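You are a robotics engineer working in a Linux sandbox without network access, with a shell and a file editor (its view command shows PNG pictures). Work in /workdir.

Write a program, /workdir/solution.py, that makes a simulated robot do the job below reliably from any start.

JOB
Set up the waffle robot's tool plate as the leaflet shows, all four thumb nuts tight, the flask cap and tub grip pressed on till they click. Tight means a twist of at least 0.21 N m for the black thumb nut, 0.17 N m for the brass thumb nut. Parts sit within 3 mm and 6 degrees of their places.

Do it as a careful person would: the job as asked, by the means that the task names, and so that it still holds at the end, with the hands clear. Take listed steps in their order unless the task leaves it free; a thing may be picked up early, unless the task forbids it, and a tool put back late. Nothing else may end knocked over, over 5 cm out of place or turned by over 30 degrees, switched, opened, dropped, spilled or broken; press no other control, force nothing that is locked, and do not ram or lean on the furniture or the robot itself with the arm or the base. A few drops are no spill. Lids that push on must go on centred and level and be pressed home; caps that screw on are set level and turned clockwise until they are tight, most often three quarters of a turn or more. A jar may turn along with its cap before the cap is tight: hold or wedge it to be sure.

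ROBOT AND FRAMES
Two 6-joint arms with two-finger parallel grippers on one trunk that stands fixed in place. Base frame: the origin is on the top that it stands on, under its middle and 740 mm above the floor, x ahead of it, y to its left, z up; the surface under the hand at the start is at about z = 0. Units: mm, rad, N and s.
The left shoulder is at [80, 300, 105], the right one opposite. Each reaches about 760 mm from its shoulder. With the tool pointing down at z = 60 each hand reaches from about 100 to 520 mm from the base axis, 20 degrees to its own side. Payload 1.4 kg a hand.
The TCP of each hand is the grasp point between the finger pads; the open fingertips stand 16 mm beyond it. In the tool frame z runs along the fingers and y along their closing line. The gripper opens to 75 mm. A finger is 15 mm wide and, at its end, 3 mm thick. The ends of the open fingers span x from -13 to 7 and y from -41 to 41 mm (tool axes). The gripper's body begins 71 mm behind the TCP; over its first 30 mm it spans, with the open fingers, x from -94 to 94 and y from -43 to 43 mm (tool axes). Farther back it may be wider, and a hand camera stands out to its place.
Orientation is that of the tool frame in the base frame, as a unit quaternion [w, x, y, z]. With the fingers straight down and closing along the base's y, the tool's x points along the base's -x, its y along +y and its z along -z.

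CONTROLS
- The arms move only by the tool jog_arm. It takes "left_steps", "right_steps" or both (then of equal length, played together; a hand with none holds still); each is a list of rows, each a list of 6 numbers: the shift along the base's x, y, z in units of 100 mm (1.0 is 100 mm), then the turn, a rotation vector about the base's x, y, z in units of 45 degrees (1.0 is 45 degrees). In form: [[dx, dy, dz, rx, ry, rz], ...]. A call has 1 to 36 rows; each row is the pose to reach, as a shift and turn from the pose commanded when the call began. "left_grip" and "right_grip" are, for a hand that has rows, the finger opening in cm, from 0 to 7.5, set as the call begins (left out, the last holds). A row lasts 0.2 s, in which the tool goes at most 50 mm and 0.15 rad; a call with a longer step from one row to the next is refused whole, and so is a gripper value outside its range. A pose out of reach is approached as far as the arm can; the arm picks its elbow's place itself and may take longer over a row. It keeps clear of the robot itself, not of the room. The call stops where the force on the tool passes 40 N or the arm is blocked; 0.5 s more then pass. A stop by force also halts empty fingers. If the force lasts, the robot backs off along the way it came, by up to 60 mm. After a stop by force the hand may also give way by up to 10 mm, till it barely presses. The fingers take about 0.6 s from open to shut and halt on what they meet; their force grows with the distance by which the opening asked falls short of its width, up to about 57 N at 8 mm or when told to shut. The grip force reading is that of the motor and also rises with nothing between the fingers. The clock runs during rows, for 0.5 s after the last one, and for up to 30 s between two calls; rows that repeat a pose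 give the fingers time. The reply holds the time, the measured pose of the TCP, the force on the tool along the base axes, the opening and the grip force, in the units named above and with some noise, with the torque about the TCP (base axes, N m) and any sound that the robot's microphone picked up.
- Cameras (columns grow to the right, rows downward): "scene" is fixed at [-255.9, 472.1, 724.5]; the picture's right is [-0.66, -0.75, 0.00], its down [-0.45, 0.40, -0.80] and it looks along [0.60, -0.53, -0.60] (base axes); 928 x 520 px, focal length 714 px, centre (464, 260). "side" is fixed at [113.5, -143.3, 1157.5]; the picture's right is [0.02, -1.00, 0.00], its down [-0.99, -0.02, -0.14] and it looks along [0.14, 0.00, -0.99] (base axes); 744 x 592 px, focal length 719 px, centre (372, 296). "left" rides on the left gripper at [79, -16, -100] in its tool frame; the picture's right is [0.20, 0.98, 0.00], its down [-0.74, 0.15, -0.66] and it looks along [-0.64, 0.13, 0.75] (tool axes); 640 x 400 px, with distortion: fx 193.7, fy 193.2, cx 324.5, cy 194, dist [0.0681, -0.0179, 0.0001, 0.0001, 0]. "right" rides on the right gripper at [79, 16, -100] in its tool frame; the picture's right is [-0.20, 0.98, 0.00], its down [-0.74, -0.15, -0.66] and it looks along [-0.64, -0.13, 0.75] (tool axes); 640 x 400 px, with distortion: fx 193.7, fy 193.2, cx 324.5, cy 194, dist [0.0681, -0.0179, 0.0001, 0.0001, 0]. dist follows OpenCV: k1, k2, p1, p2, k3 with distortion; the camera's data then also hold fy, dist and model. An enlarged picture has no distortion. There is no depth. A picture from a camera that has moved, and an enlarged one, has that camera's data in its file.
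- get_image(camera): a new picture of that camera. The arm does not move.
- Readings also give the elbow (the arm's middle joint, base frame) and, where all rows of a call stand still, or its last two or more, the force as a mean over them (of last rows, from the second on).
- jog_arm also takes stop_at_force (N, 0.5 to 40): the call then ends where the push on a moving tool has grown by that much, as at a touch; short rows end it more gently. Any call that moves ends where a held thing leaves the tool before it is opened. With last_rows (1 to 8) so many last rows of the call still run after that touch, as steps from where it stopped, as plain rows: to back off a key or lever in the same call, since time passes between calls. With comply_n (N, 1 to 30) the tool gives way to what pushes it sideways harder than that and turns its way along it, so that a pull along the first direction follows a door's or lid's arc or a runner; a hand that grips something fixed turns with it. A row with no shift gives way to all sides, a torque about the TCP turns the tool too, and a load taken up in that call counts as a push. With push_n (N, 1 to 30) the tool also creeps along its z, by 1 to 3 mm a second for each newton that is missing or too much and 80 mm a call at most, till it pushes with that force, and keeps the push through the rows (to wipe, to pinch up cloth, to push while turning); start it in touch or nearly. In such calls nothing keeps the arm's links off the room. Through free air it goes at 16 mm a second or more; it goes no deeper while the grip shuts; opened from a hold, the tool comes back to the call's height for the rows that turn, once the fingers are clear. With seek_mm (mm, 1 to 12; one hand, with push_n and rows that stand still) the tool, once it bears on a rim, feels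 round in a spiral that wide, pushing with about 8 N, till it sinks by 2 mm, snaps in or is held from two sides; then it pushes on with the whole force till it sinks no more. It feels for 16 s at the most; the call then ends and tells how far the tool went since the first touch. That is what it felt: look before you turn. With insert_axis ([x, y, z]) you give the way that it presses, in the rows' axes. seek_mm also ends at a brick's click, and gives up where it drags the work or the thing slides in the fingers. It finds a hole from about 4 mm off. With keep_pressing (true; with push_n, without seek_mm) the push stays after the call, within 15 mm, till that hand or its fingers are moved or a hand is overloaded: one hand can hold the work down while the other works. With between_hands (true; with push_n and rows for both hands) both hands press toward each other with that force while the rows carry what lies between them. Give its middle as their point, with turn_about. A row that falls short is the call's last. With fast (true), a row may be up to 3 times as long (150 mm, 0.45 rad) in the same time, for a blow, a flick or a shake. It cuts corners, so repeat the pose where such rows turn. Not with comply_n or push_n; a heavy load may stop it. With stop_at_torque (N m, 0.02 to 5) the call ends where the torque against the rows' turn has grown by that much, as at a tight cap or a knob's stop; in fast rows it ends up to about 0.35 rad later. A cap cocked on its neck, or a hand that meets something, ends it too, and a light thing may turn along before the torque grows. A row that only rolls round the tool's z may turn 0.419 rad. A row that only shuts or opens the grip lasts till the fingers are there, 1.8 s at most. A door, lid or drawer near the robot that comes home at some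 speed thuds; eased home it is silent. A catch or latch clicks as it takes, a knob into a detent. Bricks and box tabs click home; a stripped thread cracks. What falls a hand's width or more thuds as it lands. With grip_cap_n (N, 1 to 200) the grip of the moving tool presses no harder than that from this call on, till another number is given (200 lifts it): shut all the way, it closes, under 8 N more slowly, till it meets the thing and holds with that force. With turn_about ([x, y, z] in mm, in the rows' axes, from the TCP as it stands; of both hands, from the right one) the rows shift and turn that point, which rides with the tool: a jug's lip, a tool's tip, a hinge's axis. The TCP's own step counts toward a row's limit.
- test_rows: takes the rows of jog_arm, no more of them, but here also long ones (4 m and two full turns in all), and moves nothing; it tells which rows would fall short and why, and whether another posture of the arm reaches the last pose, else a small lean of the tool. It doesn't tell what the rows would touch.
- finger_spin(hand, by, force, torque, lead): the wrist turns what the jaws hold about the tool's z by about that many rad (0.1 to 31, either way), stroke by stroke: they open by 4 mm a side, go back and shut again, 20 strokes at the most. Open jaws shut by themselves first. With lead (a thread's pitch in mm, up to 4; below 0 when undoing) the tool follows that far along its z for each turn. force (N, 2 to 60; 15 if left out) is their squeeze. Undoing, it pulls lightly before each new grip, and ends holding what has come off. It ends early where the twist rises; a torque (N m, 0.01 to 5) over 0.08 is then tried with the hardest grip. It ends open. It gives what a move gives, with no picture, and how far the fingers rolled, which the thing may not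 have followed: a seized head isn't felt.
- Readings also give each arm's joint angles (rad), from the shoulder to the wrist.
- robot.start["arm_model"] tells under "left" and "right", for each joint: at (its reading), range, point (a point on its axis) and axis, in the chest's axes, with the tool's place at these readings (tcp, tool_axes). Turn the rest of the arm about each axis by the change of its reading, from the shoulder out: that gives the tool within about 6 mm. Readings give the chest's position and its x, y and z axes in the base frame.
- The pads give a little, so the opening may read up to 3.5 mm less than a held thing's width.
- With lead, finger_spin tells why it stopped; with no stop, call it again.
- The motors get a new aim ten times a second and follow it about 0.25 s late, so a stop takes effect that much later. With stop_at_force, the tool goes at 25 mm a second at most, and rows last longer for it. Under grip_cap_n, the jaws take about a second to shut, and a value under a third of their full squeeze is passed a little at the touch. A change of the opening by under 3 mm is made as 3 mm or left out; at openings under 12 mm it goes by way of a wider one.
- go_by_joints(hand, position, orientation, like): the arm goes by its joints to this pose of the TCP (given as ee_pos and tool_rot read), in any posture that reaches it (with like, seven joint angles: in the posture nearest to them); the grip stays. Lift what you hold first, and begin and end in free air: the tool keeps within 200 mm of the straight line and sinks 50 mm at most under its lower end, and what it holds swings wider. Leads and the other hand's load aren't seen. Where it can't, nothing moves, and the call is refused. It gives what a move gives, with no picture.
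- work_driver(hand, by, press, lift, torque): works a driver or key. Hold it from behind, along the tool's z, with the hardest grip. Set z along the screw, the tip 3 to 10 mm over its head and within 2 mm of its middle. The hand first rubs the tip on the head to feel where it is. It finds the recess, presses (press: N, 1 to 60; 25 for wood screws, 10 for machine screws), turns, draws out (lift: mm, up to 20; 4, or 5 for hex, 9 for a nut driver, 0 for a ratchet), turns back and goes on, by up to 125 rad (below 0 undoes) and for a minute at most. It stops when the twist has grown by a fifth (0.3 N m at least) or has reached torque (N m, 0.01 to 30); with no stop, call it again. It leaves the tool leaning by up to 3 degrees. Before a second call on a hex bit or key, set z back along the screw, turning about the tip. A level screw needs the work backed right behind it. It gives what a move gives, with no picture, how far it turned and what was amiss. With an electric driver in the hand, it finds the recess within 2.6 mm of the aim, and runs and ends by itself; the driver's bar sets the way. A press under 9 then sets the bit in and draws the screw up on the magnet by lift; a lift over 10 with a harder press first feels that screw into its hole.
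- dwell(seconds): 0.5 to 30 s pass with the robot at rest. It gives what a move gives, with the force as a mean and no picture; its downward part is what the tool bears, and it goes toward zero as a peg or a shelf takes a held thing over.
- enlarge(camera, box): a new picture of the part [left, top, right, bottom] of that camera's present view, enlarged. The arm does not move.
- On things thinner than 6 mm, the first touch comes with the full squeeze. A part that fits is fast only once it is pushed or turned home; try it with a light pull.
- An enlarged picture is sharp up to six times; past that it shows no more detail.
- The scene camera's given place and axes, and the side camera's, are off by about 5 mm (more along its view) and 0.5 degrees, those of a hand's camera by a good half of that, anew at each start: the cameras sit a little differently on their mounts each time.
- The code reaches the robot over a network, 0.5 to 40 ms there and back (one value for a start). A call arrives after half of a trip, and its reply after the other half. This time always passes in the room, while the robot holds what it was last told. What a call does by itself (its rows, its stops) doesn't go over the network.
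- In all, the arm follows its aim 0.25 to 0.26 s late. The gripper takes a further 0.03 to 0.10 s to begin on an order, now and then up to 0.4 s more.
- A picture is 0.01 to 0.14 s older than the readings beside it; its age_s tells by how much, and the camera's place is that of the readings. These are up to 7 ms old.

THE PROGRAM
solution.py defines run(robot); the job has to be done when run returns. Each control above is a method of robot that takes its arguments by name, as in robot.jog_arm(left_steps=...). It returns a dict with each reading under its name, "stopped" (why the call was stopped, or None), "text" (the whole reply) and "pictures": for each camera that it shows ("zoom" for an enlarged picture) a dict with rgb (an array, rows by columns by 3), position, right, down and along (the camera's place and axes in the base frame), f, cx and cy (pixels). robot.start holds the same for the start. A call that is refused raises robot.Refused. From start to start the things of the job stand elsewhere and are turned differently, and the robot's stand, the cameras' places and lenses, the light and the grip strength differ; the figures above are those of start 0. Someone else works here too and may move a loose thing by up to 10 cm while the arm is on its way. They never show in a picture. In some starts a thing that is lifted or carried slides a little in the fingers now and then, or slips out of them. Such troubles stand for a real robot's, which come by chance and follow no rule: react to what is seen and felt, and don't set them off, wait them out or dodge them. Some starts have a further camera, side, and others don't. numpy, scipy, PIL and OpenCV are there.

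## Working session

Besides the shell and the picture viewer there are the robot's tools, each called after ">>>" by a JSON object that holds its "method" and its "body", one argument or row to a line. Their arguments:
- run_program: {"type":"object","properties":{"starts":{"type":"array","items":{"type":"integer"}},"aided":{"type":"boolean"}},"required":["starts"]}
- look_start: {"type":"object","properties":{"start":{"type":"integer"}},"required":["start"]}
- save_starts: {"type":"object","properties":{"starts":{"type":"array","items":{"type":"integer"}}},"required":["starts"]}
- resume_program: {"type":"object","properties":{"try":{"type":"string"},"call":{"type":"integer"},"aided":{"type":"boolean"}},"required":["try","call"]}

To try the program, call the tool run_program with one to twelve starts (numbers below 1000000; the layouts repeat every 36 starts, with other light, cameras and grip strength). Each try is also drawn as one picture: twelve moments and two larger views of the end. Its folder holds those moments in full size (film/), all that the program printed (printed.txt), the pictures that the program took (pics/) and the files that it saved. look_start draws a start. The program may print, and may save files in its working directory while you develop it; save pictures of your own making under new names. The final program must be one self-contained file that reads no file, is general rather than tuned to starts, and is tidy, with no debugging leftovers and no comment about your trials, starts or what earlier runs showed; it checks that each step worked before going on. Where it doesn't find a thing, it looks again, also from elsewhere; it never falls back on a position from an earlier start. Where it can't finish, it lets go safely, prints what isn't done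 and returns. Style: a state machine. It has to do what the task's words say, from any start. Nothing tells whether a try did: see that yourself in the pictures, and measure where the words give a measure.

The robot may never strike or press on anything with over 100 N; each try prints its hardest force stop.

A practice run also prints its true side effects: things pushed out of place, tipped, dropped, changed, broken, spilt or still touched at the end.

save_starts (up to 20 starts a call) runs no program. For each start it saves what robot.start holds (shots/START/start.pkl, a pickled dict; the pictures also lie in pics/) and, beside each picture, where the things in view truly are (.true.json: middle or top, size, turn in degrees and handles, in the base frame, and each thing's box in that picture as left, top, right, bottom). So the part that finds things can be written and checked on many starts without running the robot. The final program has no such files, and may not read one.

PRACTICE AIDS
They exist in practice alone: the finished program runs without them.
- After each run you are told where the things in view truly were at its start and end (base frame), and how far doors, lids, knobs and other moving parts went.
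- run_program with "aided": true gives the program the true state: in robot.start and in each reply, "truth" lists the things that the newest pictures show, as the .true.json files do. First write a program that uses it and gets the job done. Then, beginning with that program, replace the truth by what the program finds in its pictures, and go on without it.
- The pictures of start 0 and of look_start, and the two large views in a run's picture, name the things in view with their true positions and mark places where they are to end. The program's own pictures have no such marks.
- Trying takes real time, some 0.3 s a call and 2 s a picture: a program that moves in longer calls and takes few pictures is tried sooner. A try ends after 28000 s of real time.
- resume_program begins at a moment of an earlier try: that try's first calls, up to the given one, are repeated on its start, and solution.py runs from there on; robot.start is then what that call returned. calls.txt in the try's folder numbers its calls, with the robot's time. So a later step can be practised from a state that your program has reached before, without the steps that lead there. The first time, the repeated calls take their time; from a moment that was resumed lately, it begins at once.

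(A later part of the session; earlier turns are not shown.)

```bash
cd /workdir; cat src/i_rig.py src/h_planner.py
```

```text
from h_planner import *

# --------------------------------------------------------------------------------------- rig

ROW_UNITS = np.repeat([100.0, np.pi / 4], 3)
DEAD_BANDS = np.array([0.05, 0.12, 0.1, 0.15, 0.19, 0.26]) * DEG
PARK = (-60, -8, -18, -8, 0, 0)


class Slipped(Exception):
    """The load has left the fingers."""


class Blocked(Exception):
    """A move through what should be free air was stopped."""


def distorted(picture, rays):
    """The pixels of a camera at which rays (x / z and y / z) arrive."""
    k1, k2 = picture.get('dist', (0, 0))[:2]
    square = np.minimum((rays ** 2).sum(-1, keepdims=True), 3.5)
    return rays * (1 + k1 * square + k2 * square ** 2) * picture['f'] + (picture['cx'], picture['cy'])


def rows_from(start, poses):
    """The rows of a call that leads from the commanded pose through these poses."""
    rows = np.array([twist_between(start, pose) for pose in poses])
    for before, row in zip(rows, rows[1:]):
        if row[3:] @ before[3:] < -4:
            row[3:] -= 2 * np.pi * unit(row[3:])
    return (rows / ROW_UNITS).tolist()


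class Servo:
    """Leads an arm's commands so that its soft, sticky joints end at the readings asked for.

    Each joint trails its command by a sag and, along its way, by a dead band. Both are learnt.
    """

    def __init__(self, hand, pose):
        self.hand, self.command, self.ways = hand, pose, np.zeros(6)
        self.trails = np.c_[np.zeros(6), DEAD_BANDS]
        self.cov = np.array([np.diag([0.3 * DEG, 0.4 * band]) ** 2 for band in DEAD_BANDS])

    def lead(self, start, rows):
        """The poses to command for rows of joint readings."""
        poses = []
        for before, joints in zip([start, *rows], rows):
            self.ways = np.clip(self.ways + (joints - before) / (0.06 * DEG), -1, 1)
            self.cov[:, 0, 0] += (0.012 * DEG) ** 2 + (0.3 * DEG) ** 2 * norm(joints - before)
            poses.append(tool_pose(self.hand, joints + self.trails[:, 0] + self.trails[:, 1] * self.ways))
        return poses

    def learn(self, joints):
        """Takes in the readings at the end of a move through free air."""
        shares = np.c_[np.ones(6), self.ways]
        misses = solve_joints(self.hand, self.command)[0] - joints - (shares * self.trails).sum(1)
        shared = np.einsum('jab,jb->ja', self.cov, shares)
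        gains = shared / ((shared * shares).sum(1, keepdims=True) + (0.07 * DEG) ** 2)
        self.trails += gains * misses[:, None]
        self.trails[:, 1] = np.clip(self.trails[:, 1], 0, 3 * DEAD_BANDS)
        self.cov -= gains[:, :, None] * shared[:, None]

    def restart(self, pose):
        """After a stop, the robot goes on from its measured pose."""
        self.command, self.ways = pose, np.zeros(6)
        self.cov[:, 0, 0] += (0.2 * DEG) ** 2


class Rig:
    """The robot's arms and cameras, kept in step with the world."""

    def __init__(self, robot):
        self.robot, self.reply, self.lenses = robot, robot.start, robot.start['pictures']
        self.fixed_cameras = [camera for camera in self.lenses if camera not in SIDES]
        self.servos = {hand: Servo(hand, read_pose(robot.start, hand)) for hand in SIDES}
        self.camera_shifts = {hand: [] for hand in SIDES}
        self.world = World(self.fixed_cameras, {hand: self.readings(hand) for hand in SIDES})
        self.fingers_seen, self.parked, self.clicked = set(), set(), False
        self.moving, self.goal = None, np.eye(4)  # the hand that moved last, and where it was bound

    def gap(self, hand):
        return self.reply[hand + '_finger_gap']

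    def readings(self, hand):
        return solve_joints(hand, read_pose(self.reply, hand))[0]

    def load(self, hand):
        return next((body for body in self.world.found() if body.hand == hand), None)

    def note(self, reply):
        """Takes in the readings and sounds of a reply."""
        self.reply = reply
        heard = reply['text'].partition('heard:')[2]
        self.clicked |= 'click' in heard or 'snap' in heard
        for hand in SIDES:
            self.world.follow(hand, self.readings(hand))

    def play(self, hand, rows, touching=False, opening=None, **options):
        """Takes an arm through rows of joint readings. Tells whether it got to their end."""
        self.moving = hand
        self.parked.discard(hand)
        servo = self.servos[hand]
        commands = servo.lead(self.world.joints[hand], rows)
        if opening is not None:
            options[hand + '_grip'] = float(opening) / 10
            commands.insert(0, servo.command)
        for call in np.array_split(commands, (len(commands) + 35) // 36):
            options[hand + '_steps'] = rows_from(servo.command, call)
            self.note(self.robot.jog_arm(**options))
            servo.command, load = call[-1], self.load(hand)
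            stopped = self.reply['stopped'] or 'out of reach' in self.reply['text']
            if stopped:
                servo.restart(read_pose(self.reply, hand))
            if load and self.gap(hand) < load.width - 6:
                raise Slipped
            if stopped:
                if not touching:
                    raise Blocked
                return False
        if not touching:
            servo.learn(self.readings(hand))
        return True

    def follow(self, hand, way, stride, sweep, **options):
        """Goes through a list of joint readings in rows of at most so many mm and rad."""
        way = np.r_[[self.world.joints[hand]], way]
        fine = np.vstack([np.linspace(start, end, int(abs(end - start).max() / 0.04) + 1, endpoint=False)
                          for start, end in zip(way, way[1:])] + [way[-1]])
        poses = [tool_pose(hand, joints) for joints in fine]
        twists = np.array([twist_between(*pair) for pair in zip(poses, poses[1:])])
        marks = np.r_[0, np.cumsum(np.maximum(norm(twists[:, :3]) / stride, norm(twists[:, 3:]) / sweep))]
        paces = np.ones(int(marks[-1]) + 1)
        if marks[-1] > 3 and stride > 15:
            paces = np.r_[0.3, 0.6, paces[2:], 0.6, 0.35, 0.15]
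        rows = np.array([np.interp(np.cumsum(paces) / paces.sum() * marks[-1], marks, joint)
                         for joint in fine.T]).T
        return self.play(hand, rows, **options)

    def trace(self, hand, poses, stride=8, sweep=0.08, **options):
        """Takes the tool through true poses that lie close together."""
        return self.follow(hand, [self.world.readings_for(hand, pose) for pose in poses], stride, sweep,
                           **options)

    def glide(self, hand, pose, stride=8, **options):
        return self.trace(hand, [pose], stride, **options)

    def settle(self, hand, pose, within):
        """Glides to a true pose and works off what the joints' friction leaves."""
        for _ in range(3):
            self.glide(hand, pose)
            error = twist_between(self.world.tool(hand), pose)
            if norm(error[:2]) < within and abs(error[2]) < 1.5 and norm(error[3:]) < 1.5 * within * DEG:
                break

    def rise(self, hand, height, **options):
        """Takes the tool straight up, leaning it where the arm needs that."""
        heights = np.linspace(0, height, int(height / 8) + 2)[1:]
        self.trace(hand, raised(self.world, hand, self.world.tool(hand)[None], heights)[0][0], **options)

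    def make_room(self, hand):
        for other in SIDES:
            if other != hand:
                self.park(other)

    def reaches(self, hand, pose):
        """Asks the robot whether its own body leaves room for the tool to come down to a pose."""
        self.make_room(hand)
        down = raised(self.world, hand, pose[None], [30, 15, 0])[1][0]
        way = plan_way(self.world, hand, down[0], OPEN)
        way = np.r_[way[np.linspace(0, len(way) - 1, 30).astype(int)], down]
        rows = rows_from(self.servos[hand].command, [tool_pose(hand, joints) for joints in way])
        return 'would meet' not in self.robot.test_rows(**{hand + '_steps': rows})['text']

    def swing(self, hand, joints, floor=0.0):
        """Takes an arm over everything to new joint readings, with the other arm out of the way."""
        self.make_room(hand)
        way = plan_way(self.world, hand, joints, self.gap(hand), floor)
        self.follow(hand, way, *((22, 0.11) if self.load(hand) else (32, 0.13)))

    def travel(self, hand, pose, above, floor=0.0):
        """Swings to a place straight over a true pose."""
        self.goal = pose
        self.swing(hand, raised(self.world, hand, pose[None], [above])[1][0, 0], floor)

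    def descend(self, hand, pose, above):
        """Comes straight down to a place over a true pose."""
        start = max((self.world.tool(hand) - pose)[2, 3], above)
        heights = np.linspace(start, above, int((start - above) / 10) + 2)[1:]
        self.trace(hand, raised(self.world, hand, pose[None], heights)[0][0], 14)

    def park(self, hand):
        if hand not in self.parked:
            floor = tallest(self.world.loose_parts())
            self.follow(hand, plan_way(self.world, hand, posture(hand, PARK), self.gap(hand), floor), 36, 0.13)
            self.parked.add(hand)

    def open(self, hand, opening):
        self.play(hand, [], True, opening)

    def shut(self, hand, force):
        self.play(hand, [], True, 0, grip_cap_n=force)

    def look(self, camera, points, focal=0.0):
        """A view of some points: one enlarged picture, or several for at least this focal length."""
        lens, world = self.lenses[camera], self.world
        size = np.array(lens['rgb'].shape[1::-1])
        pose = world.tool(camera) @ world.mount(camera) if camera in SIDES else picture_pose(lens)
        local = apply(inv(pose), points)
        rays = local[local[:, 2] > 25, :2] / local[local[:, 2] > 25, 2:]
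        rays = rays[(abs(distorted(lens, rays) - size / 2) < size / 2).all(1)]
        if not len(rays):
            return None
        low, high = rays.min(0), rays.max(0)
        span = size / (focal or min(6 * lens['f'], *(size / (high - low + 1e-3))))
        counts = np.ceil((high - low) / span * 1.03 if focal else np.ones(2)).astype(int)
        whole = self.robot.get_image(camera=camera)['pictures'][camera] if counts.max() > 1 else None
        tiles = []
        for place in grid(*[np.linspace(0, 1, count) if count > 1 else [0.5] for count in counts]):
            start = low + (high - low - span) * place
            if ((rays >= start) & (rays <= start + span)).all(1).any():
                pixels = np.clip(distorted(lens, start + span * grid((0, 1), (0, 1))), 0, size)
                box = [*pixels.min(0).tolist(), *pixels.max(0).tolist()]
                tiles.append(self.robot.enlarge(camera=camera, box=box)['pictures']['zoom'])
        return self._view(camera, stitch(whole, tiles) if whole else tiles[0])

    def _view(self, camera, picture):
        view, world = View(camera, picture), self.world
        if camera in SIDES:
            tool, shifts = view.given @ inv(camera_mount(camera)), self.camera_shifts[camera]
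            shifts.append(read_pose(self.reply, camera)[:3, 3] - tool[:3, 3])
            view.joints = solve_joints(camera, shift(*np.median(shifts, 0)) @ tool)[0]
            world.follow(camera, view.joints)
            if camera not in self.fingers_seen and self.gap(camera) > OPEN - 1 and world.observe_fingers(view):
                self.fingers_seen.add(camera)
            back, half = inv(world.mount(camera)), self.gap(camera) / 2
            view.screens = [(PALM, back), *[(FINGERS[side], back @ shift(y=side * half)) for side in FINGERS]]
        world.aim(view)
        block_robot(view, {hand: world.links(hand) for hand in SIDES})
        return view
from g_hunt import *

# ----------------------------------------------------------------------------------- planner


@dataclass
class Move:
    """One pick and the placing that follows it."""
    hand: str
    grasp: np.ndarray  # the tool's pose in the part's frame
    centre: np.ndarray
    width: float
    twin: np.ndarray  # the symmetry by which the part is taken
    skew: float  # by how much the fingers meet it askew
    target: np.ndarray  # where the part is set down; for a final move, the symmetry at its goal
    final: bool


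def skewed(tools, centres, skew):
    """Tool poses turned about upright axes through the centres (columns)."""
    turned = turn(Z, skew) @ tools
    turned[..., 3:] += centres - turn(Z, skew) @ centres
    return turned


def approach_opening(width, skew=0.0):
    return np.minimum(width + 14 + 50 * abs(skew), OPEN)


def release_opening(width):
    return width + 5


class Grasps:
    """All the ways to hold one kind of part."""

    def __init__(self, kind):
        self.kind, rows = kind, []
        for pinch, side, angle, less in itertools.product(kind.pinches, (1, -1), range(0, 360, 10),
                                                          (0, 2, 4)):
            closing = pinch.axis * side
            along = rot(closing * angle * DEG) @ (Y if closing[2] else -Z)
            origin = pinch.centre + along * (pinch.depth - less - FINGER_PROFILE[0, 0])
            if side > 0 or kind.folds == 1 or closing[2]:
                rows.append((frame(np.c_[np.cross(closing, along), closing, along], origin),
                             (*pinch.centre, 1), pinch.width, pinch.cost + 0.3 * less))
        self.tools, self.centres, self.widths, self.costs = map(np.array, zip(*rows))
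        self._clear = {}

    def clear_of_part(self, pose):
        """Which grasps come from above and past the part itself, as it lies at a pose."""
        up = pose[2, :3]
        key = tuple(np.round(up * 4) + 0.0)
        if key not in self._clear:
            level = frame(pose[:3, :3], (0, 0, 100))
            tools, terrain = level @ self.tools, Terrain([(self.kind.shape, level)], room=False)
            clear = (tools[:, 2, 2] < -np.cos(62 * DEG)) & (abs(tools[:, 2, 1]) < 0.5)
            for openings in (approach_opening(self.widths), self.widths + 8):
                clear[clear] = terrain.admits(tools[clear], openings[clear])
            self._clear[key] = clear
        return self._clear[key]

    def rate(self, world, terrain, poses, rise, openings, spare=1.5 * DEG, skew=0.0):
        """What it costs each hand to use each grasp at each pose: [pose, hand, grasp]."""
        costs = np.full((len(poses), 2, len(self.tools)), np.inf)
        at, grasp = np.nonzero([self.clear_of_part(pose) for pose in poses])
        tools = skewed(poses[at] @ self.tools[grasp], poses[at] @ self.centres[grasp, :, None], skew)
        tilt = np.arccos(np.clip(-tools[:, 2, 2], -1, 1))
        own = self.costs[grasp] + 2.5 * tilt ** 2 + 0.3 * tilt
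        spares = np.array([np.minimum(*(world.solve(hand, shift(z=height) @ tools)[1]
                                        for height in (0, rise))) for hand in SIDES])
        palms = tools[:, :2] @ (-44, 0, -70, 1)
        inner = np.array([norm(palms - shoulder(hand)[:2]) for hand in SIDES])
        usable = spares > spare
        for hand, pose in world.shunned:
            alike = (tools[:, :3, :3] * pose[:3, :3]).sum((1, 2)) > 1 + 2 * np.cos(15 * DEG)
            usable[list(SIDES).index(hand)] &= ~alike | (norm(tools[:, :3, 3] - pose[:3, 3]) > 12)
        tried = usable.any(0)
        tried[tried] = terrain.admits(tools[tried], openings[grasp[tried]])
        for i in range(2):
            good = usable[i] & tried
            strain = 2 * np.exp(-spares[i, good] / (4 * DEG)) + 4 * ramp(inner[i, good], 190, 130)
            costs[at[good], i, grasp[good]] = own[good] + strain
        return costs


def stopovers(world, kind, rests, terrain, count):
    """Free places on the table or the plate where a part can be set down and taken anew."""
    random = np.random.default_rng(0)
    points = outline_points(kind.shape)
    for rest in rests:
        wanted = count if kind.folds or abs(rest[2, 2]) < 0.9 else count // 8
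        draws = random.uniform((130, -480, -np.pi), (480, 480, np.pi), (12 * wanted, 3))
        draws[::2, 1] /= 3
        draws = draws[abs(draws[:, 1] - world.named('plate')[0].local[1, 3]) < 520]
        middle = apply(rest, kind.shape.middle)
        poses = np.array([shift(x, y) @ turn(Z, yaw) @ shift(*-middle[:2]) @ rest for x, y, yaw in draws])
        floor = terrain.under(terrain.bare, poses, points)[1].min(1)
        ceiling = terrain.under(terrain.broad, poses, points)[1].max(1)
        poses[:, 2, 3] += floor
        yield from poses[(ceiling - floor < 1) & ((floor < 1) | (abs(floor - PLATE_TOP) < 1))][:wanted]


REGRASP_COST = 5.0


def plan_move(world, body, step, goal, grasps, count=120):
    """The first move of the cheapest way to bring a body to its goal, or None."""
    kind, terrain = body.kind, terrain_of(world, but=[body])
    twins, skew = kind.symmetries, 0.0
    picks = grasps.rate(world, terrain, body.local @ twins, 10, approach_opening(grasps.widths))
    if not np.isfinite(picks).any():
        around = terrain_of(world)
        for skew in np.array([10, -10, 20, -20, 30, -30, 40, -40]) * DEG:
            picks = grasps.rate(world, around, body.local @ twins, 5,
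                                approach_opening(grasps.widths, skew), 0.5 * DEG, skew)
            if np.isfinite(picks).any():
                break
    ends = grasps.rate(world, terrain, goal @ twins, step.travel + 8, release_opening(grasps.widths),
                       3 * DEG)
    tilt = np.arccos(np.clip(-grasps.tools[:, 2, 2], -1, 1))
    ends += (30 if step.clicks else 6) * tilt ** 2
    targets, placings = twins, ends
    if not np.isfinite(picks).any() or not np.isfinite(ends).any():
        return None
    if skew or (picks.min(0) + ends.min(0)).min() > picks.min() + ends.min() + REGRASP_COST:
        up = body.local[2, :3] @ twins[:, :3, :3]
        way = next((i for i, rest in enumerate(kind.rests) if (up @ rest[2, :3]).max() > 0.8), 0)
        rests = [rest for i, rest in enumerate(kind.rests) if i == way or rest[2, 2] > (0.9, -0.5)[way > 0]]
        stops = np.array(list(stopovers(world, kind, rests, terrain, count)))
        turned = (stops[:, None] @ twins).reshape(-1, 4, 4)
        stays = grasps.rate(world, terrain, turned, 15, approach_opening(grasps.widths), 4 * DEG)
        targets = np.r_[targets, turned]
        for _ in range(3):
            onward = (stays + placings.min(0)).reshape(len(stops), -1).min(1) + REGRASP_COST
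            onward += 0.05 * stops[:, 2, 3]
            placings = np.r_[ends, stays + np.repeat(onward, len(twins))[:, None, None]]
        if skew:
            placings[:len(twins)] = np.inf
    totals = picks + placings.min(0)
    if not np.isfinite(totals).any():
        return None
    twin, hand, grasp = np.unravel_index(totals.argmin(), totals.shape)
    target = placings[:, hand, grasp].argmin()
    return Move(list(SIDES)[hand], grasps.tools[grasp], grasps.centres[grasp], grasps.widths[grasp],
                twins[twin], skew, targets[target], target < len(twins))


def plan_stroke(world, body, seat):
    """The hand, and the tool's poses on a nut, for the longest clockwise stroke on it."""
    pinch = body.kind.pinches[0]
    grasp = shift(z=pinch.centre[2] - pinch.depth + FINGER_PROFILE[0, 0] + 0.5) @ FINGERS_DOWN
    grasps = np.array([turn(Z, -angle * DEG) @ grasp for angle in range(0, 720, 5)])
    tools = shift(*seat) @ grasps
    free = terrain_of(world, but=[body]).admits(tools, np.full(len(tools), pinch.width + 12))
    strokes = []
    for hand in SIDES:
        good = free & (np.minimum(*(world.solve(hand, shift(z=z) @ tools)[1] for z in (0, 25))) > 5 * DEG)
        for fits, run in itertools.groupby(range(len(tools)), good.__getitem__):
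            strokes.append((hand, grasps[list(run) if fits else []]))
    return max(strokes, key=lambda stroke: len(stroke[1]))


def raised(world, hand, tools, heights):
    """Tool poses lifted by each of the heights and leant outward as far as the arm needs it.

    Gives the poses, their joint readings and whether they are in reach, as [pose, height].
    """
    outward = unit((tools[:, :3, 3] - shoulder(hand)) * (1, 1, 0))
    leans = np.cross(outward, Z)[:, None] * (np.arange(0, 70, 2) * DEG)[:, None]
    turns = Rotation.from_rotvec(leans.reshape(-1, 3)).as_matrix().reshape(len(tools), 1, -1, 3, 3)
    poses = np.tile(tools[:, None, None], (1, len(heights), turns.shape[2], 1, 1))
    poses[..., :3, :3] = turns @ poses[..., :3, :3]
    poses[..., 2, 3] += np.array(heights)[:, None]
    joints, spare = world.solve(hand, poses)
    good = spare >= np.clip(world.solve(hand, tools)[1], 0, 1.5 * DEG)[:, None, None] - 1e-6
    first = (*np.indices(good.shape[:2]), np.where(good.any(2), good.argmax(2), spare.argmax(2)))
    return poses[first], joints[first], good.any(2)


def plan_lookout(world, point, used):
    """A hand and its joint readings for a good view of a point, away from the eyes already used."""
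    arms, wrists = ((-25, 12), (-10, 5), (5, -5), (20, -20), (35, -42)), ((0, 0), (20, -90), (-20, 90))
    postures = [(hand, posture(hand, (yaw, *arm, pitch, *wrist))) for hand, yaw, arm, pitch, wrist
                in itertools.product(SIDES, range(-80, 91, 10), arms, (-6, -25), wrists)]
    tools = np.array([tool_pose(hand, joints) for hand, joints in postures])
    cameras = tools @ np.array([camera_mount(hand) for hand, _ in postures])
    eyes = cameras[:, :3, 3]
    seen = np.einsum('nab,na->nb', cameras[:, :3, :3], point - eyes)
    costs = 250 * norm(unit(seen) - unit(np.array([0, -0.2, 1]))) + abs(norm(seen) - 260)
    costs += 250 * sum(ramp(norm(eyes - eye), 170, 40) for eye in used)
    heights = np.maximum(terrain_of(world).broad, 100)
    costs[Terrain.gap(heights, tools, np.r_[BODY_POINTS, fingers_at(OPEN)]) < 30] = np.inf
    return postures[costs.argmin()]


def plan_way(world, hand, goal, opening, floor=0.0):
    """Joint readings that take the hand and its load over everything to the goal readings."""
    start = world.joints[hand]
    line = np.linspace(start, goal, int(max(abs(goal - start) * (30, 30, 25, 20, 20, 11))) + 2)
    tools = np.array([world.tool(hand, joints) for joints in line])
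    loads = [apply(body.local, outline_points(body.kind.shape)) for body in world.found() if body.hand == hand]
    points = np.vstack([BODY_POINTS, fingers_at(opening)[::3], *loads])
    poses, joints, in_reach = raised(world, hand, tools, np.arange(0, 330, 10))
    joints += (line - world.solve(hand, tools)[0])[:, None]
    terrain = terrain_of(world)
    floor = max(floor, PLATE_TOP, min(tallest(world.missing()), 140))
    blocked = terrain.gap(np.maximum(terrain.broad, floor), poses, points) < 14
    levels = np.arange(blocked.shape[1])
    needs = np.minimum((blocked * (levels + 1)).max(1), (in_reach * levels).max(1))
    index = np.arange(len(line))
    chosen = (needs - np.maximum(abs(index[:, None] - index) - 1, 0)).max(1)
    chosen = np.minimum(chosen, (in_reach * levels).max(1))
    return np.r_[joints[0, :chosen[0]], joints[index, chosen], joints[-1, :chosen[-1]][::-1]]
```

```bash
cd /workdir; cat src/e_parts.py src/f_world.py
```

```text
from d_views import *

# ------------------------------------------------------------------------------------- parts

UPRIGHT = np.eye(4)


def lowest(shape, pose):
    return apply(pose, np.vstack(shape.solids))[:, 2].min()


@dataclass
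class Pinch:
    """A place where two faces of a part can be taken between the fingers."""
    centre: tuple
    axis: np.ndarray
    width: float
    depth: float  # how far the fingertips best reach beyond the centre
    cost: float = 0.0


@dataclass(eq=False)
class Kind:
    name: str
    shape: Shape
    colour: str = 'grey'
    core: tuple = ()  # width, length, bottom and top of the plain piece by which it is spotted
    pinches: tuple = ()
    count: int = 1
    folds: int = 1  # how many times it looks the same in a turn; 0 if it is round
    fixed: bool = False
    support: float = 0.5  # the share of its edges that a picture must show
    squeeze: float = 200.0  # the most that the fingers may press on it (N)
    play: float = 0.0  # how far it can shift in its seat
    reversible: bool = False  # it looks much the same turned end for end
    plain: float = 0.75  # the share of its edges that a close picture usually shows at least
    tips: tuple = ((X, 0),)  # the ways it may lie on the table, the usual one first
    tumbles: tuple = ()  # further ways in which it may lie after a fall

    def doubt(self, pose, deviations):
        """The covariance of a twist of such a part. A round one's turn about its axis is left out."""
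        root = np.diag(deviations)
        if not self.folds:
            root[3:] -= 0.99 * np.outer(pose[:3, 2], pose[:3, 2]) @ root[3:]
        return root @ root.T

    @cached_property
    def rests(self):
        tipped = [turn(axis, degrees * DEG) for axis, degrees in self.tips + self.tumbles]
        return [shift(z=-lowest(self.shape, each)) @ each for each in tipped]

    @cached_property
    def symmetries(self):
        count = self.folds or 24
        return np.array([turn(Z, 2 * np.pi * i / count) for i in range(count)])

    def reversals(self, pose):
        """The poses in which such a part is turned end for end in the same place."""
        return [pose @ about(Z * np.mean(self.core[2:]), np.r_[0, 0, 0, np.pi * axis])
                for axis in ((X, Y, Z) if self.folds == 1 else (Y,))]

    def mismatch(self, pose, other):
        """How far apart two poses of such a part are: their middles, and their turn."""
        turns = norm(rotvec(pose[:3, :3].T @ (other @ self.symmetries)[:, :3, :3]))
        if not self.folds:
            turns = np.arccos(np.clip(pose[:3, 2] @ other[:3, 2], -1, 1))
        return norm(apply(pose, self.shape.middle) - apply(other, self.shape.middle)), turns.min()

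    def sits(self, pose, goal, height=0.0):
        """Whether such a part is at its goal, or at most so high over it."""
        error = (pose - goal)[:3, 3]
        return norm(error[:2]) < 2.5 and -3 < error[2] < height + 1.8 and self.mismatch(pose, goal)[1] < 4.5 * DEG


def tab_pinch(kind):
    return Pinch((0, HOLE_Y[kind] + 11, 6), X, 30, 4)


OVER = ((X, 90), (X, 180))
KINDS = {kind.name: kind for kind in (
    Kind('plate', plate_shape(), 'grey', (350, 200, 0, 12), fixed=True),
    Kind('leaflet', leaflet_shape(), fixed=True),
    Kind('stand', stand_shape(), 'grey', (46, 46, 0, 52), folds=4, fixed=True),
    Kind('cradle', mount_shape('cradle'), 'blue', (58, 130, 0, 16),
         (Pinch((0, -45, 9), X, 58, 6), Pinch((0, -10, 9), X, 58, 6, 1),
          Pinch((0, 40, 9), X, 58, 6, 4), tab_pinch('cradle'))),
    Kind('holder', mount_shape('holder'), 'red', (58, 58, 0, 36),
         (tab_pinch('holder'), Pinch((0, -5, 22), X, 58, 10, 0.5), Pinch((0, 0, 24), Y, 58, 9, 2))),
    Kind('dock', mount_shape('dock'), 'black', (70, 54, 0, 12),
         (tab_pinch('dock'), Pinch((25, 0, 7), Y, 54, 4, 3), Pinch((-25, 0, 7), Y, 54, 4, 3)),
         plain=0.6),
    Kind('nut', nut_shape(28, 19, 8.7), 'black', (28, 28, 5, 16), (Pinch((0, 0, 10.5), X, 28, 7),),
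         count=3, folds=0, plain=0.65, tumbles=OVER),
    Kind('body', fork_body_shape(), 'grey', (60, 44, 0, 16),
         (Pinch((0, 0, 13), X, 60, 3.5), Pinch((0, 0, 13), Y, 44, 3.5), Pinch((0, 0, 8), X, 60, 5),
          Pinch((0, 0, 8), Y, 44, 5)), folds=2, play=1, tumbles=((X, 90), (Y, 90))),
    Kind('skewer', skewer_shape(), 'white', (12, 36, 0, 12),
         (Pinch((0, 0, 9.5), X, 12, 2), Pinch((0, 9, 9.5), X, 12, 2),
          Pinch((0, -9, 9.5), X, 12, 2, 0.5), Pinch((0, 0, 7), X, 12, 4),
          Pinch((0, 0, 11), Y, 36, 2, 4)), count=2, play=1),
    Kind('clamp', clamp_shape(), 'grey', (60, 36, 0, 16),
         (Pinch((0, 0, 9), X, 60, 6), Pinch((0, 0, 9), Y, 36, 6)), folds=2, play=1,
         tumbles=(*OVER, (Y, 90))),
    Kind('brass', nut_shape(24, 18, 6.6), 'yellow', (24, 24, 5, 16),
         (Pinch((0, 0, 10.5), X, 24, 7),), folds=0, tumbles=OVER),
    Kind('tub', tub_shape(), 'white', (50, 122, 0, 36),
         (Pinch((0, 10, 30), X, 50, 12), Pinch((0, 47, 26), X, 50, 10),
          Pinch((0, -30, 30), X, 50, 12, 2), Pinch((0, 48, 28), Y, 26, 6, 4)),
         support=0.45, plain=0.6, play=1),
    Kind('flask', flask_shape(), 'white', (46, 46, 14, 26), (Pinch((0, 0, 68), X, 21, 12),),
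         folds=0, support=0.45, plain=0.65, play=1.3, tumbles=((X, 101),)),
    Kind('grip', grip_shape(), 'grey', (32, 22, 0, 27),
         (Pinch((0, 0, 13.5), X, 32, 8), Pinch((0, 0, 13.5), X, 32, 2, 1),
          Pinch((0, 0, 13.5), Y, 22, 8), Pinch((0, 0, 13.5), Z, 27, 6, 1)),
         folds=2, reversible=True, plain=0.7, tips=((X, 90), (X, 0)), tumbles=((X, 180), (Y, 90))),
    Kind('cap', cap_shape(), 'yellow', (29, 29, 0, 18), (Pinch((0, 0, 10), X, 29, 7),), folds=0,
         tumbles=OVER),
    Kind('brush', brush_shape(), 'green', (30, 30, 48, 72), (Pinch((0, 0, 61), X, 30, 9),), folds=0,
         tumbles=((X, 88), (X, 180))),
    Kind('pull', pull_shape(), 'corded', (51, 37, 0, 32),
         (Pinch((0, 0, 18), Y, 37, 11), Pinch((0, 0, 18), X, 51, 11)), folds=2, support=0.45,
         plain=0.7, tumbles=(*OVER, (Y, 90))),
)}
OPEN_FINGERS = Kind('fingers', open_fingers_shape(), fixed=True, support=0.6)


@dataclass(eq=False)
class Step:
    """One part's place in the leaflet."""
    label: str
    part: str
    base: str  # the part that it sits on
    seat: tuple  # where it ends, in that part's frame
    travel: float  # how far above its seat it first meets anything
    bearing: float = 0.0  # how far above its seat it comes to rest by its own weight
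    lead: float = 0.0  # the pitch of a nut's thread
    twist: float = 0.0  # at which a nut is tight (N m)
    clicks: bool = False


def leaflet_steps():
    names = {'cradle': 'tub cradle', 'holder': 'flask holder', 'dock': 'fork dock'}
    for part, name in names.items():
        yield Step(name, part, 'plate', (STUD_X[part], STUD_Y - HOLE_Y[part], PLATE_TOP), 22)
    for part, name in names.items():
        yield Step(f'black nut of the {name}', 'nut', 'plate', (STUD_X[part], STUD_Y, 22), 12, 7, 1.25, 0.21)
    yield Step('fork body', 'body', 'dock', (0, 0, 4), 8)
    yield Step('left skewer', 'skewer', 'body', (-19, 0, 10), 6)
    yield Step('right skewer', 'skewer', 'body', (19, 0, 10), 6)
    yield Step('fork clamp', 'clamp', 'body', (0, 0, 19.5), 25.5)
    yield Step('brass nut', 'brass', 'body', (0, 0, 35.5), 9.5, 5.5, 1.0, 0.17)
    yield Step('batter tub', 'tub', 'cradle', (0, 0, 4), 12)
    yield Step('flask', 'flask', 'holder', (0, 0, 4), 32)
    yield Step('tub grip', 'grip', 'tub', (0, 50, 36), 10, 4, clicks=True)
    yield Step('flask cap', 'cap', 'flask', (0, 0, 78), 14, 5, clicks=True)
    yield Step('oil brush', 'brush', 'plate', (*TUBE, 16), 48)
    yield Step('pull block', 'pull', 'plate', (*PULL_PINS, PLATE_TOP), 14)
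from e_parts import *

# ------------------------------------------------------------------------------------- world
# The filter's state holds, for each arm, the errors named below, for each fixed camera a twist,
# and for each body a twist about its origin, in the axes of the table or of the hand holding it.

OFFSET, SLOP, FLEX, PLAY, BASE, TIP, MOUNT = (slice(6 * i, 6 * i + 6) for i in range(7))
SLOP_SIZE = np.array([0.13, 0.05, 0.06, 0.08, 0.1, 0.1]) * DEG
SLOP_TRAVEL = np.array([2, 15, 15, 10, 3, 3]) * DEG
ARM_ERRORS = np.r_[np.full(6, 2.5 * DEG), SLOP_SIZE, np.array([0, 0.05, 0.07, 0.15, 0.15, 0]) * DEG,
                   np.array([0, 0, 0, 0.15, 0.15, 0.1]) * DEG, 6, 6, 6, 0.4 * DEG, 0.4 * DEG, 0,
                   0.5, 0.3, 0.7, np.full(3, 0.1 * DEG), 3, 2.5, 3.5, np.full(3, 0.25 * DEG)]
CAMERA_ERRORS = np.r_[6, 6, 6, np.full(3, 0.6 * DEG)]


def spread(across, up, tilt, yaw):
    """Standard deviations of a twist, from mm and degrees."""
    return np.array([across, across, up, tilt * DEG, tilt * DEG, yaw * DEG])


@dataclass(eq=False)
class Body:
    kind: Kind
    slot: slice
    local: np.ndarray = None  # its pose on the table or in the hand; None while it is not found
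    hand: str = None
    width: float = 0.0  # of the place where it is held
    misses: int = 0  # pictures in a row that should have shown it and did not
    loose: bool = False  # it may have moved since it was last seen
    merit: float = 0.0  # how convincing its best sighting was
    sure: bool = False  # a second picture has borne it out
    fitted: bool = False
    hunted: bool = False  # a search from several sides has put it where it is
    lead: np.ndarray = None  # the pose near which to look for it when it has gone missing

    @property
    def bolted(self):
        return self.fitted and self.kind.name in STUD_X


class World:
    """What is known of the bodies' poses and of the robot's errors."""

    def __init__(self, fixed_cameras, joints):
        sizes = [ARM_ERRORS] * 2 + [CAMERA_ERRORS] * len(fixed_cameras)
        ends = np.cumsum([len(size) for size in sizes]).tolist()
        self.slots = {name: slice(start, end)
                      for name, start, end in zip([*SIDES, *fixed_cameras], [0] + ends, ends)}
        kinds = [kind for kind in KINDS.values() for _ in range(kind.count)]
        self.bodies = [Body(kind, slice(ends[-1] + 6 * i, ends[-1] + 6 * i + 6))
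                       for i, kind in enumerate(kinds)]
        self.fingers = {hand: Body(OPEN_FINGERS, slice(-6, None), np.eye(4), hand) for hand in SIDES}
        self.errors = np.zeros(ends[-1])
        self.cov = np.diag(np.r_[np.concatenate(sizes), np.zeros(6 * len(kinds) + 6)] ** 2)
        self.joints = dict(joints)
        self.shunned = []  # hands, and poses that they could not get to

    def named(self, name):
        return [body for body in self.bodies if body.kind.name == name]

    def found(self):
        return [body for body in self.bodies if body.local is not None]

    def missing(self):
        return [body for body in self.bodies if body.local is None]

    def loose_parts(self):
        return [body for body in self.bodies if not body.kind.fixed and not body.fitted]

    def floor(self, point):
        """The height of the plate or the table at a point."""
        plate = self.named('plate')[0].local
        return PLATE_TOP * (plate is not None and (abs(apply(inv(plate), point)[:2]) < (175, 100)).all())

    def settled(self, kind, pose):
        """The nearest pose in which a part lies on the table or on the plate."""
        ups = [(rest @ twin)[2, :3] for rest in kind.rests for twin in kind.symmetries]
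        up = pose[:3, :3] @ max(ups, key=lambda each: each @ pose[2, :3])
        middle = apply(pose, kind.shape.middle)
        level = about(middle, np.r_[0, 0, 0, np.cross(up, Z)]) @ pose
        return shift(z=self.floor(middle) - lowest(kind.shape, level)) @ level

    def follow(self, hand, joints):
        """Takes new joint readings; the slop of a joint that has moved is partly forgotten."""
        kept = np.exp(-abs(joints - self.joints[hand]) / SLOP_TRAVEL)
        index = np.arange(len(self.cov))[self.slots[hand]][SLOP]
        self.errors[index] *= kept
        self.cov[index] *= kept[:, None]
        self.cov[:, index] *= kept
        self.cov[index, index] += (1 - kept ** 2) * SLOP_SIZE ** 2
        self.joints[hand] = joints

    def joint_errors(self, hand, joints):
        errors = self.errors[self.slots[hand]]
        torques = gravity_torques(link_frames(hand, joints + errors[OFFSET]))
        loads = np.array([np.ones(6), np.ones(6), torques, np.tanh(torques / 0.05)])
        return (errors[:24].reshape(4, 6) * loads).sum(0), loads

    def base(self, hand):
        return about(shoulder(hand), self.errors[self.slots[hand]][BASE])

    def tip(self, hand):
        return nudged(np.eye(4), self.errors[self.slots[hand]][TIP])

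    def mount(self, hand):
        return nudged(camera_mount(hand), self.errors[self.slots[hand]][MOUNT])

    def links(self, hand, joints=None):
        """The true frames of an arm's links and tool."""
        joints = self.joints[hand] if joints is None else joints
        frames = self.base(hand) @ link_frames(hand, joints + self.joint_errors(hand, joints)[0])
        frames[-1] = frames[-1] @ self.tip(hand)
        return frames

    def tool(self, hand, joints=None):
        return self.links(hand, joints)[-1]

    def solve(self, hand, poses):
        """The joint readings for true tool poses, roughly, and their distance from the limits."""
        offsets = self.errors[self.slots[hand]][OFFSET]
        return solve_joints(hand, inv(self.base(hand)) @ poses @ inv(self.tip(hand)), offsets)

    def readings_for(self, hand, pose):
        """The joint readings at which the tool truly has this pose."""
        joints = self.solve(hand, pose)[0]
        offsets = self.errors[self.slots[hand]][OFFSET]
        return joints + offsets - self.joint_errors(hand, joints)[0]

    def _tool_rows(self, hand, joints, point):
        """How the state moves a point that rides with the tool."""
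        frames = self.links(hand, joints)
        axes = np.einsum('jab,jb->ja', frames[:6, :3, :3], JOINT_AXES)
        by_joint = np.c_[np.cross(axes, point - frames[:6, :3, 3]), axes].T
        rows = np.zeros((6, len(self.cov)))
        own = rows[:, self.slots[hand]]
        own[:, :24] = np.hstack([by_joint * load for load in self.joint_errors(hand, joints)[1]])
        own[:, BASE] = lever(point - shoulder(hand))
        own[:, TIP] = lever(point - frames[-1, :3, 3]) @ both(frames[-1])
        return frames[-1], rows

    def _camera_rows(self, view, point):
        if view.camera not in SIDES:
            pose = nudged(view.given, self.errors[self.slots[view.camera]])
            rows = np.zeros((6, len(self.cov)))
            rows[:, self.slots[view.camera]] = lever(point - pose[:3, 3])
            return pose, rows
        tool, rows = self._tool_rows(view.camera, view.joints, point)
        pose = tool @ self.mount(view.camera)
        rows[:, self.slots[view.camera]][:, MOUNT] = lever(point - pose[:3, 3]) @ both(tool)
        return pose, rows

    def _body_rows(self, body, point):
        tool, rows = np.eye(4), np.zeros((6, len(self.cov)))
        if body.hand:
            tool, rows = self._tool_rows(body.hand, self.joints[body.hand], point)
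        rows[:, body.slot] = lever(point - apply(tool, body.local[:3, 3])) @ both(tool)
        return rows

    def pose(self, body):
        return self.tool(body.hand) @ body.local if body.hand else body.local

    def aim(self, view):
        """Gives a view the best estimate of its camera's pose."""
        view.pose = self._camera_rows(view, np.zeros(3))[0]

    def table_doubt(self, view, point):
        """How uncertain the table's height and slope at a point are, as a camera sees them."""
        rows = self._camera_rows(view, point)[1] * np.array([0, 0, 1, 1, 1, 0])[:, None]
        return rows @ self.cov @ rows.T

    def _define(self, body, local, rows, deviations):
        """Gives a body a new pose that depends on the state as the rows say."""
        shared = rows @ self.cov
        own = shared @ rows.T + body.kind.doubt(local, deviations)
        self.cov[body.slot], self.cov[:, body.slot] = shared, shared.T
        self.cov[body.slot, body.slot] = own
        body.local, body.misses, body.loose, body.hunted = local, 0, True, False

    def put(self, body, pose, deviations, beside=None):
        """Sets a body on the table, or relative to another body."""
        rows = self._body_rows(beside, pose[:3, 3]) if beside else np.zeros((6, len(self.cov)))
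        body.hand = None
        self._define(body, pose, rows, deviations)

    def take(self, body, hand, pose, deviations):
        """Makes a body, which is at this pose, ride with a hand."""
        tool, tool_rows = self._tool_rows(hand, self.joints[hand], pose[:3, 3])
        rows = both(tool).T @ (self._body_rows(body, pose[:3, 3]) - tool_rows)
        body.hand = hand
        self._define(body, inv(tool) @ pose, rows, deviations)

    def loosen(self, body, deviations):
        self.cov[body.slot, body.slot] += body.kind.doubt(body.local, deviations)
        body.loose = True

    def jostle(self, point):
        """Allows for a touch having shifted the parts round a point in their seats."""
        for body in self.found():
            if body.fitted and body.kind.play and norm(body.local[:2, 3] - point[:2]) < 65:
                shifts = spread(0.4, 0.05, 0.2, 0.5) * body.kind.play
                self.cov[body.slot, body.slot] += body.kind.doubt(body.local, shifts)

    def forget(self, body):
        body.lead = self.pose(body)
        body.local, body.hand, body.fitted = None, None, False

    def _correct(self, change):
        self.errors += change[:len(self.errors)]
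        for body in self.found():
            body.local = nudged(body.local, change[body.slot])

    def _sight_rows(self, view, body):
        """A body's pose, and how the state moves its middle relative to a camera."""
        pose = self.pose(body)
        middle = apply(pose, body.kind.shape.middle)
        view.pose, camera_rows = self._camera_rows(view, middle)
        return pose, middle, self._body_rows(body, middle) - camera_rows

    def _absorb(self, view, body, fit, gate):
        """Updates the state with a fit, unless the surprise is beyond the gate."""
        shape, (pose, middle, rows) = body.kind.shape, self._sight_rows(view, body)
        seen = inv(view.pose) @ fit.motion @ pose @ shift(*shape.middle)
        sight = middle - view.eye
        bias = np.diag(np.r_[np.full(3, 0.08), np.full(3, 0.12 / shape.radius)] ** 2)
        bias[:3, :3] += np.outer(sight, sight) * (0.15 / shape.radius) ** 2
        bias *= 1 + 3 / view.scale_at(middle) ** 2
        damping = np.linalg.inv(np.eye(6) + fit.information @ bias)
        information, pull = damping @ fit.information, damping @ fit.pull
        total = np.zeros(len(self.cov))
        for attempt in range(3):
            gap = twist_between(pose @ shift(*shape.middle), view.pose @ seen) + rows @ total
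            wanted = pull + information @ gap
            shared = self.cov @ rows.T
            expected = rows @ shared
            gain = np.linalg.inv(np.eye(6) + information @ expected)
            if attempt == 0:
                answer = gain @ wanted
                rest = gap - expected @ answer
                self.surprise = answer @ expected @ answer + rest @ information @ rest + 2 * rest @ pull
                if self.surprise > gate:
                    return False
            change = shared @ gain @ wanted - total
            self._correct(change)
            total += change
            pose, middle, rows = self._sight_rows(view, body)
            if abs(change[:len(self.errors)]).max() < 0.5:
                break
        self.cov -= shared @ gain @ information @ shared.T
        self.cov = (self.cov + self.cov.T) / 2
        body.misses, body.loose = 0, False
        return True

    def shown_edges(self, view, body):
        others = [(other.kind.shape, self.pose(other)) for other in self.found() if other is not body]
        return visible_edges(view, body.kind.shape, self.pose(body), others)

    def _register(self, view, body, edges):
        """The common motion of the edges of bodies at rest. A surprising one means slop in the arm."""
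        _, middle, rows = self._sight_rows(view, body)
        cov = rows @ self.cov @ rows.T
        broad = cov + np.diag(spread(1.2, 0.8, 0.2, 0.2) ** 2)
        fit = refine(view, edges, middle, broad, search(view, edges, middle, broad), (1.5, 1.0))
        twist = twist_between(shift(*middle), fit.motion @ shift(*middle))
        cov += np.diag(spread(0.2, 0.3, 0.2, 0.2) ** 2)
        surprise = twist @ np.linalg.solve(np.eye(6) + fit.information @ cov, fit.information @ twist)
        if view.camera in SIDES and fit.support > 0.7 and surprise > 12:
            index = np.arange(len(self.cov))[self.slots[view.camera]][SLOP]
            self.cov[index, index] += (2.5 * SLOP_SIZE) ** 2
        return fit.motion if fit.support > 0.6 else None

    def observe(self, view):
        """Refines everything with a picture. Tells how well it showed each body in it."""
        self.aim(view)
        edges = {body: self.shown_edges(view, body) for body in self.found() if body.kind.core}
        in_view = sorted((body for body in edges if len(edges[body]) >= 20),
                         key=lambda body: (body.loose, body.hand is not None, -len(edges[body])))
        first = {body: self.pose(body) for body in in_view}
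        settled = [body for body in in_view if not body.loose and not body.hand]
        together = self._register(view, settled[0], np.vstack([edges[body] for body in settled])) \
            if settled else None
        supports = {}
        for body in in_view:
            now = moved(edges[body], self.pose(body) @ inv(first[body]))
            supports[body] = self._measure(view, body, now, together if body in settled else None)
            if supports[body] >= body.kind.support:
                together = None
        return supports

    def measure(self, view, body, motion=None):
        """Refines everything with one body, which may be known to be seen after a motion."""
        edges = self.shown_edges(view, body)
        return self._measure(view, body, edges, motion) if len(edges) >= 20 else 0.0

    def observe_fingers(self, view):
        """Learns how a camera sits on its hand from the open fingers' outline."""
        body = self.fingers[view.camera]
        pose = self._sight_rows(view, body)[0]
        edges = moved(body.kind.shape.creases[:, :6], pose)
        support = self._measure(view, body, edges[view.shows(edges[:, :3])], None)
        return support >= body.kind.support

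    def _jolt(self, body):
        """The covariance of a sudden move: a slide between the fingers, or a push."""
        if body.hand:
            arm = lever(body.local[:3, 3] - 8 * Z)
            return arm @ body.kind.doubt(body.local, np.r_[3.5, 0.8, 3.5, 2 * DEG, 8 * DEG, 2 * DEG]) @ arm.T
        lying = lowest(body.kind.shape, body.local) < self.floor(body.local[:3, 3]) + 1.5
        return body.kind.doubt(body.local, spread(3, 0.5, 0.5, 4) if lying else spread(2.5, 2, 2.5, 4))

    def _measure(self, view, body, edges, motion):
        """Fits one body. If it is not where it should be, looks whether it has moved a little."""
        (pose, middle, rows), kind = self._sight_rows(view, body), body.kind
        cov = rows @ self.cov @ rows.T + kind.doubt(pose, spread(0.2, 0.2, 0.1, 0.1))
        if motion is None:
            start = search(view, edges, middle, cov)
        else:
            start = twist_between(shift(*middle), motion @ shift(*middle))
        fit = refine(view, edges, middle, cov, start)
        shown = len(edges) / len(kind.shape.edges(apply(inv(pose), view.eye))[0])
        steady = kind.fixed or body.bolted or len(edges) < 40 or shown < 0.3
        clear = steady or fit.support > kind.support + 0.35
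        if clear and fit.support >= kind.support and self._absorb(view, body, fit, 30):
            return fit.support
        if not steady:
            jolt = self._jolt(body)
            cov += rows[:, body.slot] @ jolt @ rows[:, body.slot].T
            again = refine(view, edges, middle, cov, search(view, edges, middle, cov))
            if not clear and fit.support >= max(kind.support, again.support - 0.1):
                if self._absorb(view, body, fit, 30):
                    return fit.support
            if again.support >= max(kind.support + 0.1, fit.support - 0.02):
                self.cov[body.slot, body.slot] += jolt
                if self._absorb(view, body, again, 60):
                    return again.support
        body.misses += shown > 0.6 and view.scale_at(middle) > 0.7
        return min(fit.support, kind.support - 0.01)
```

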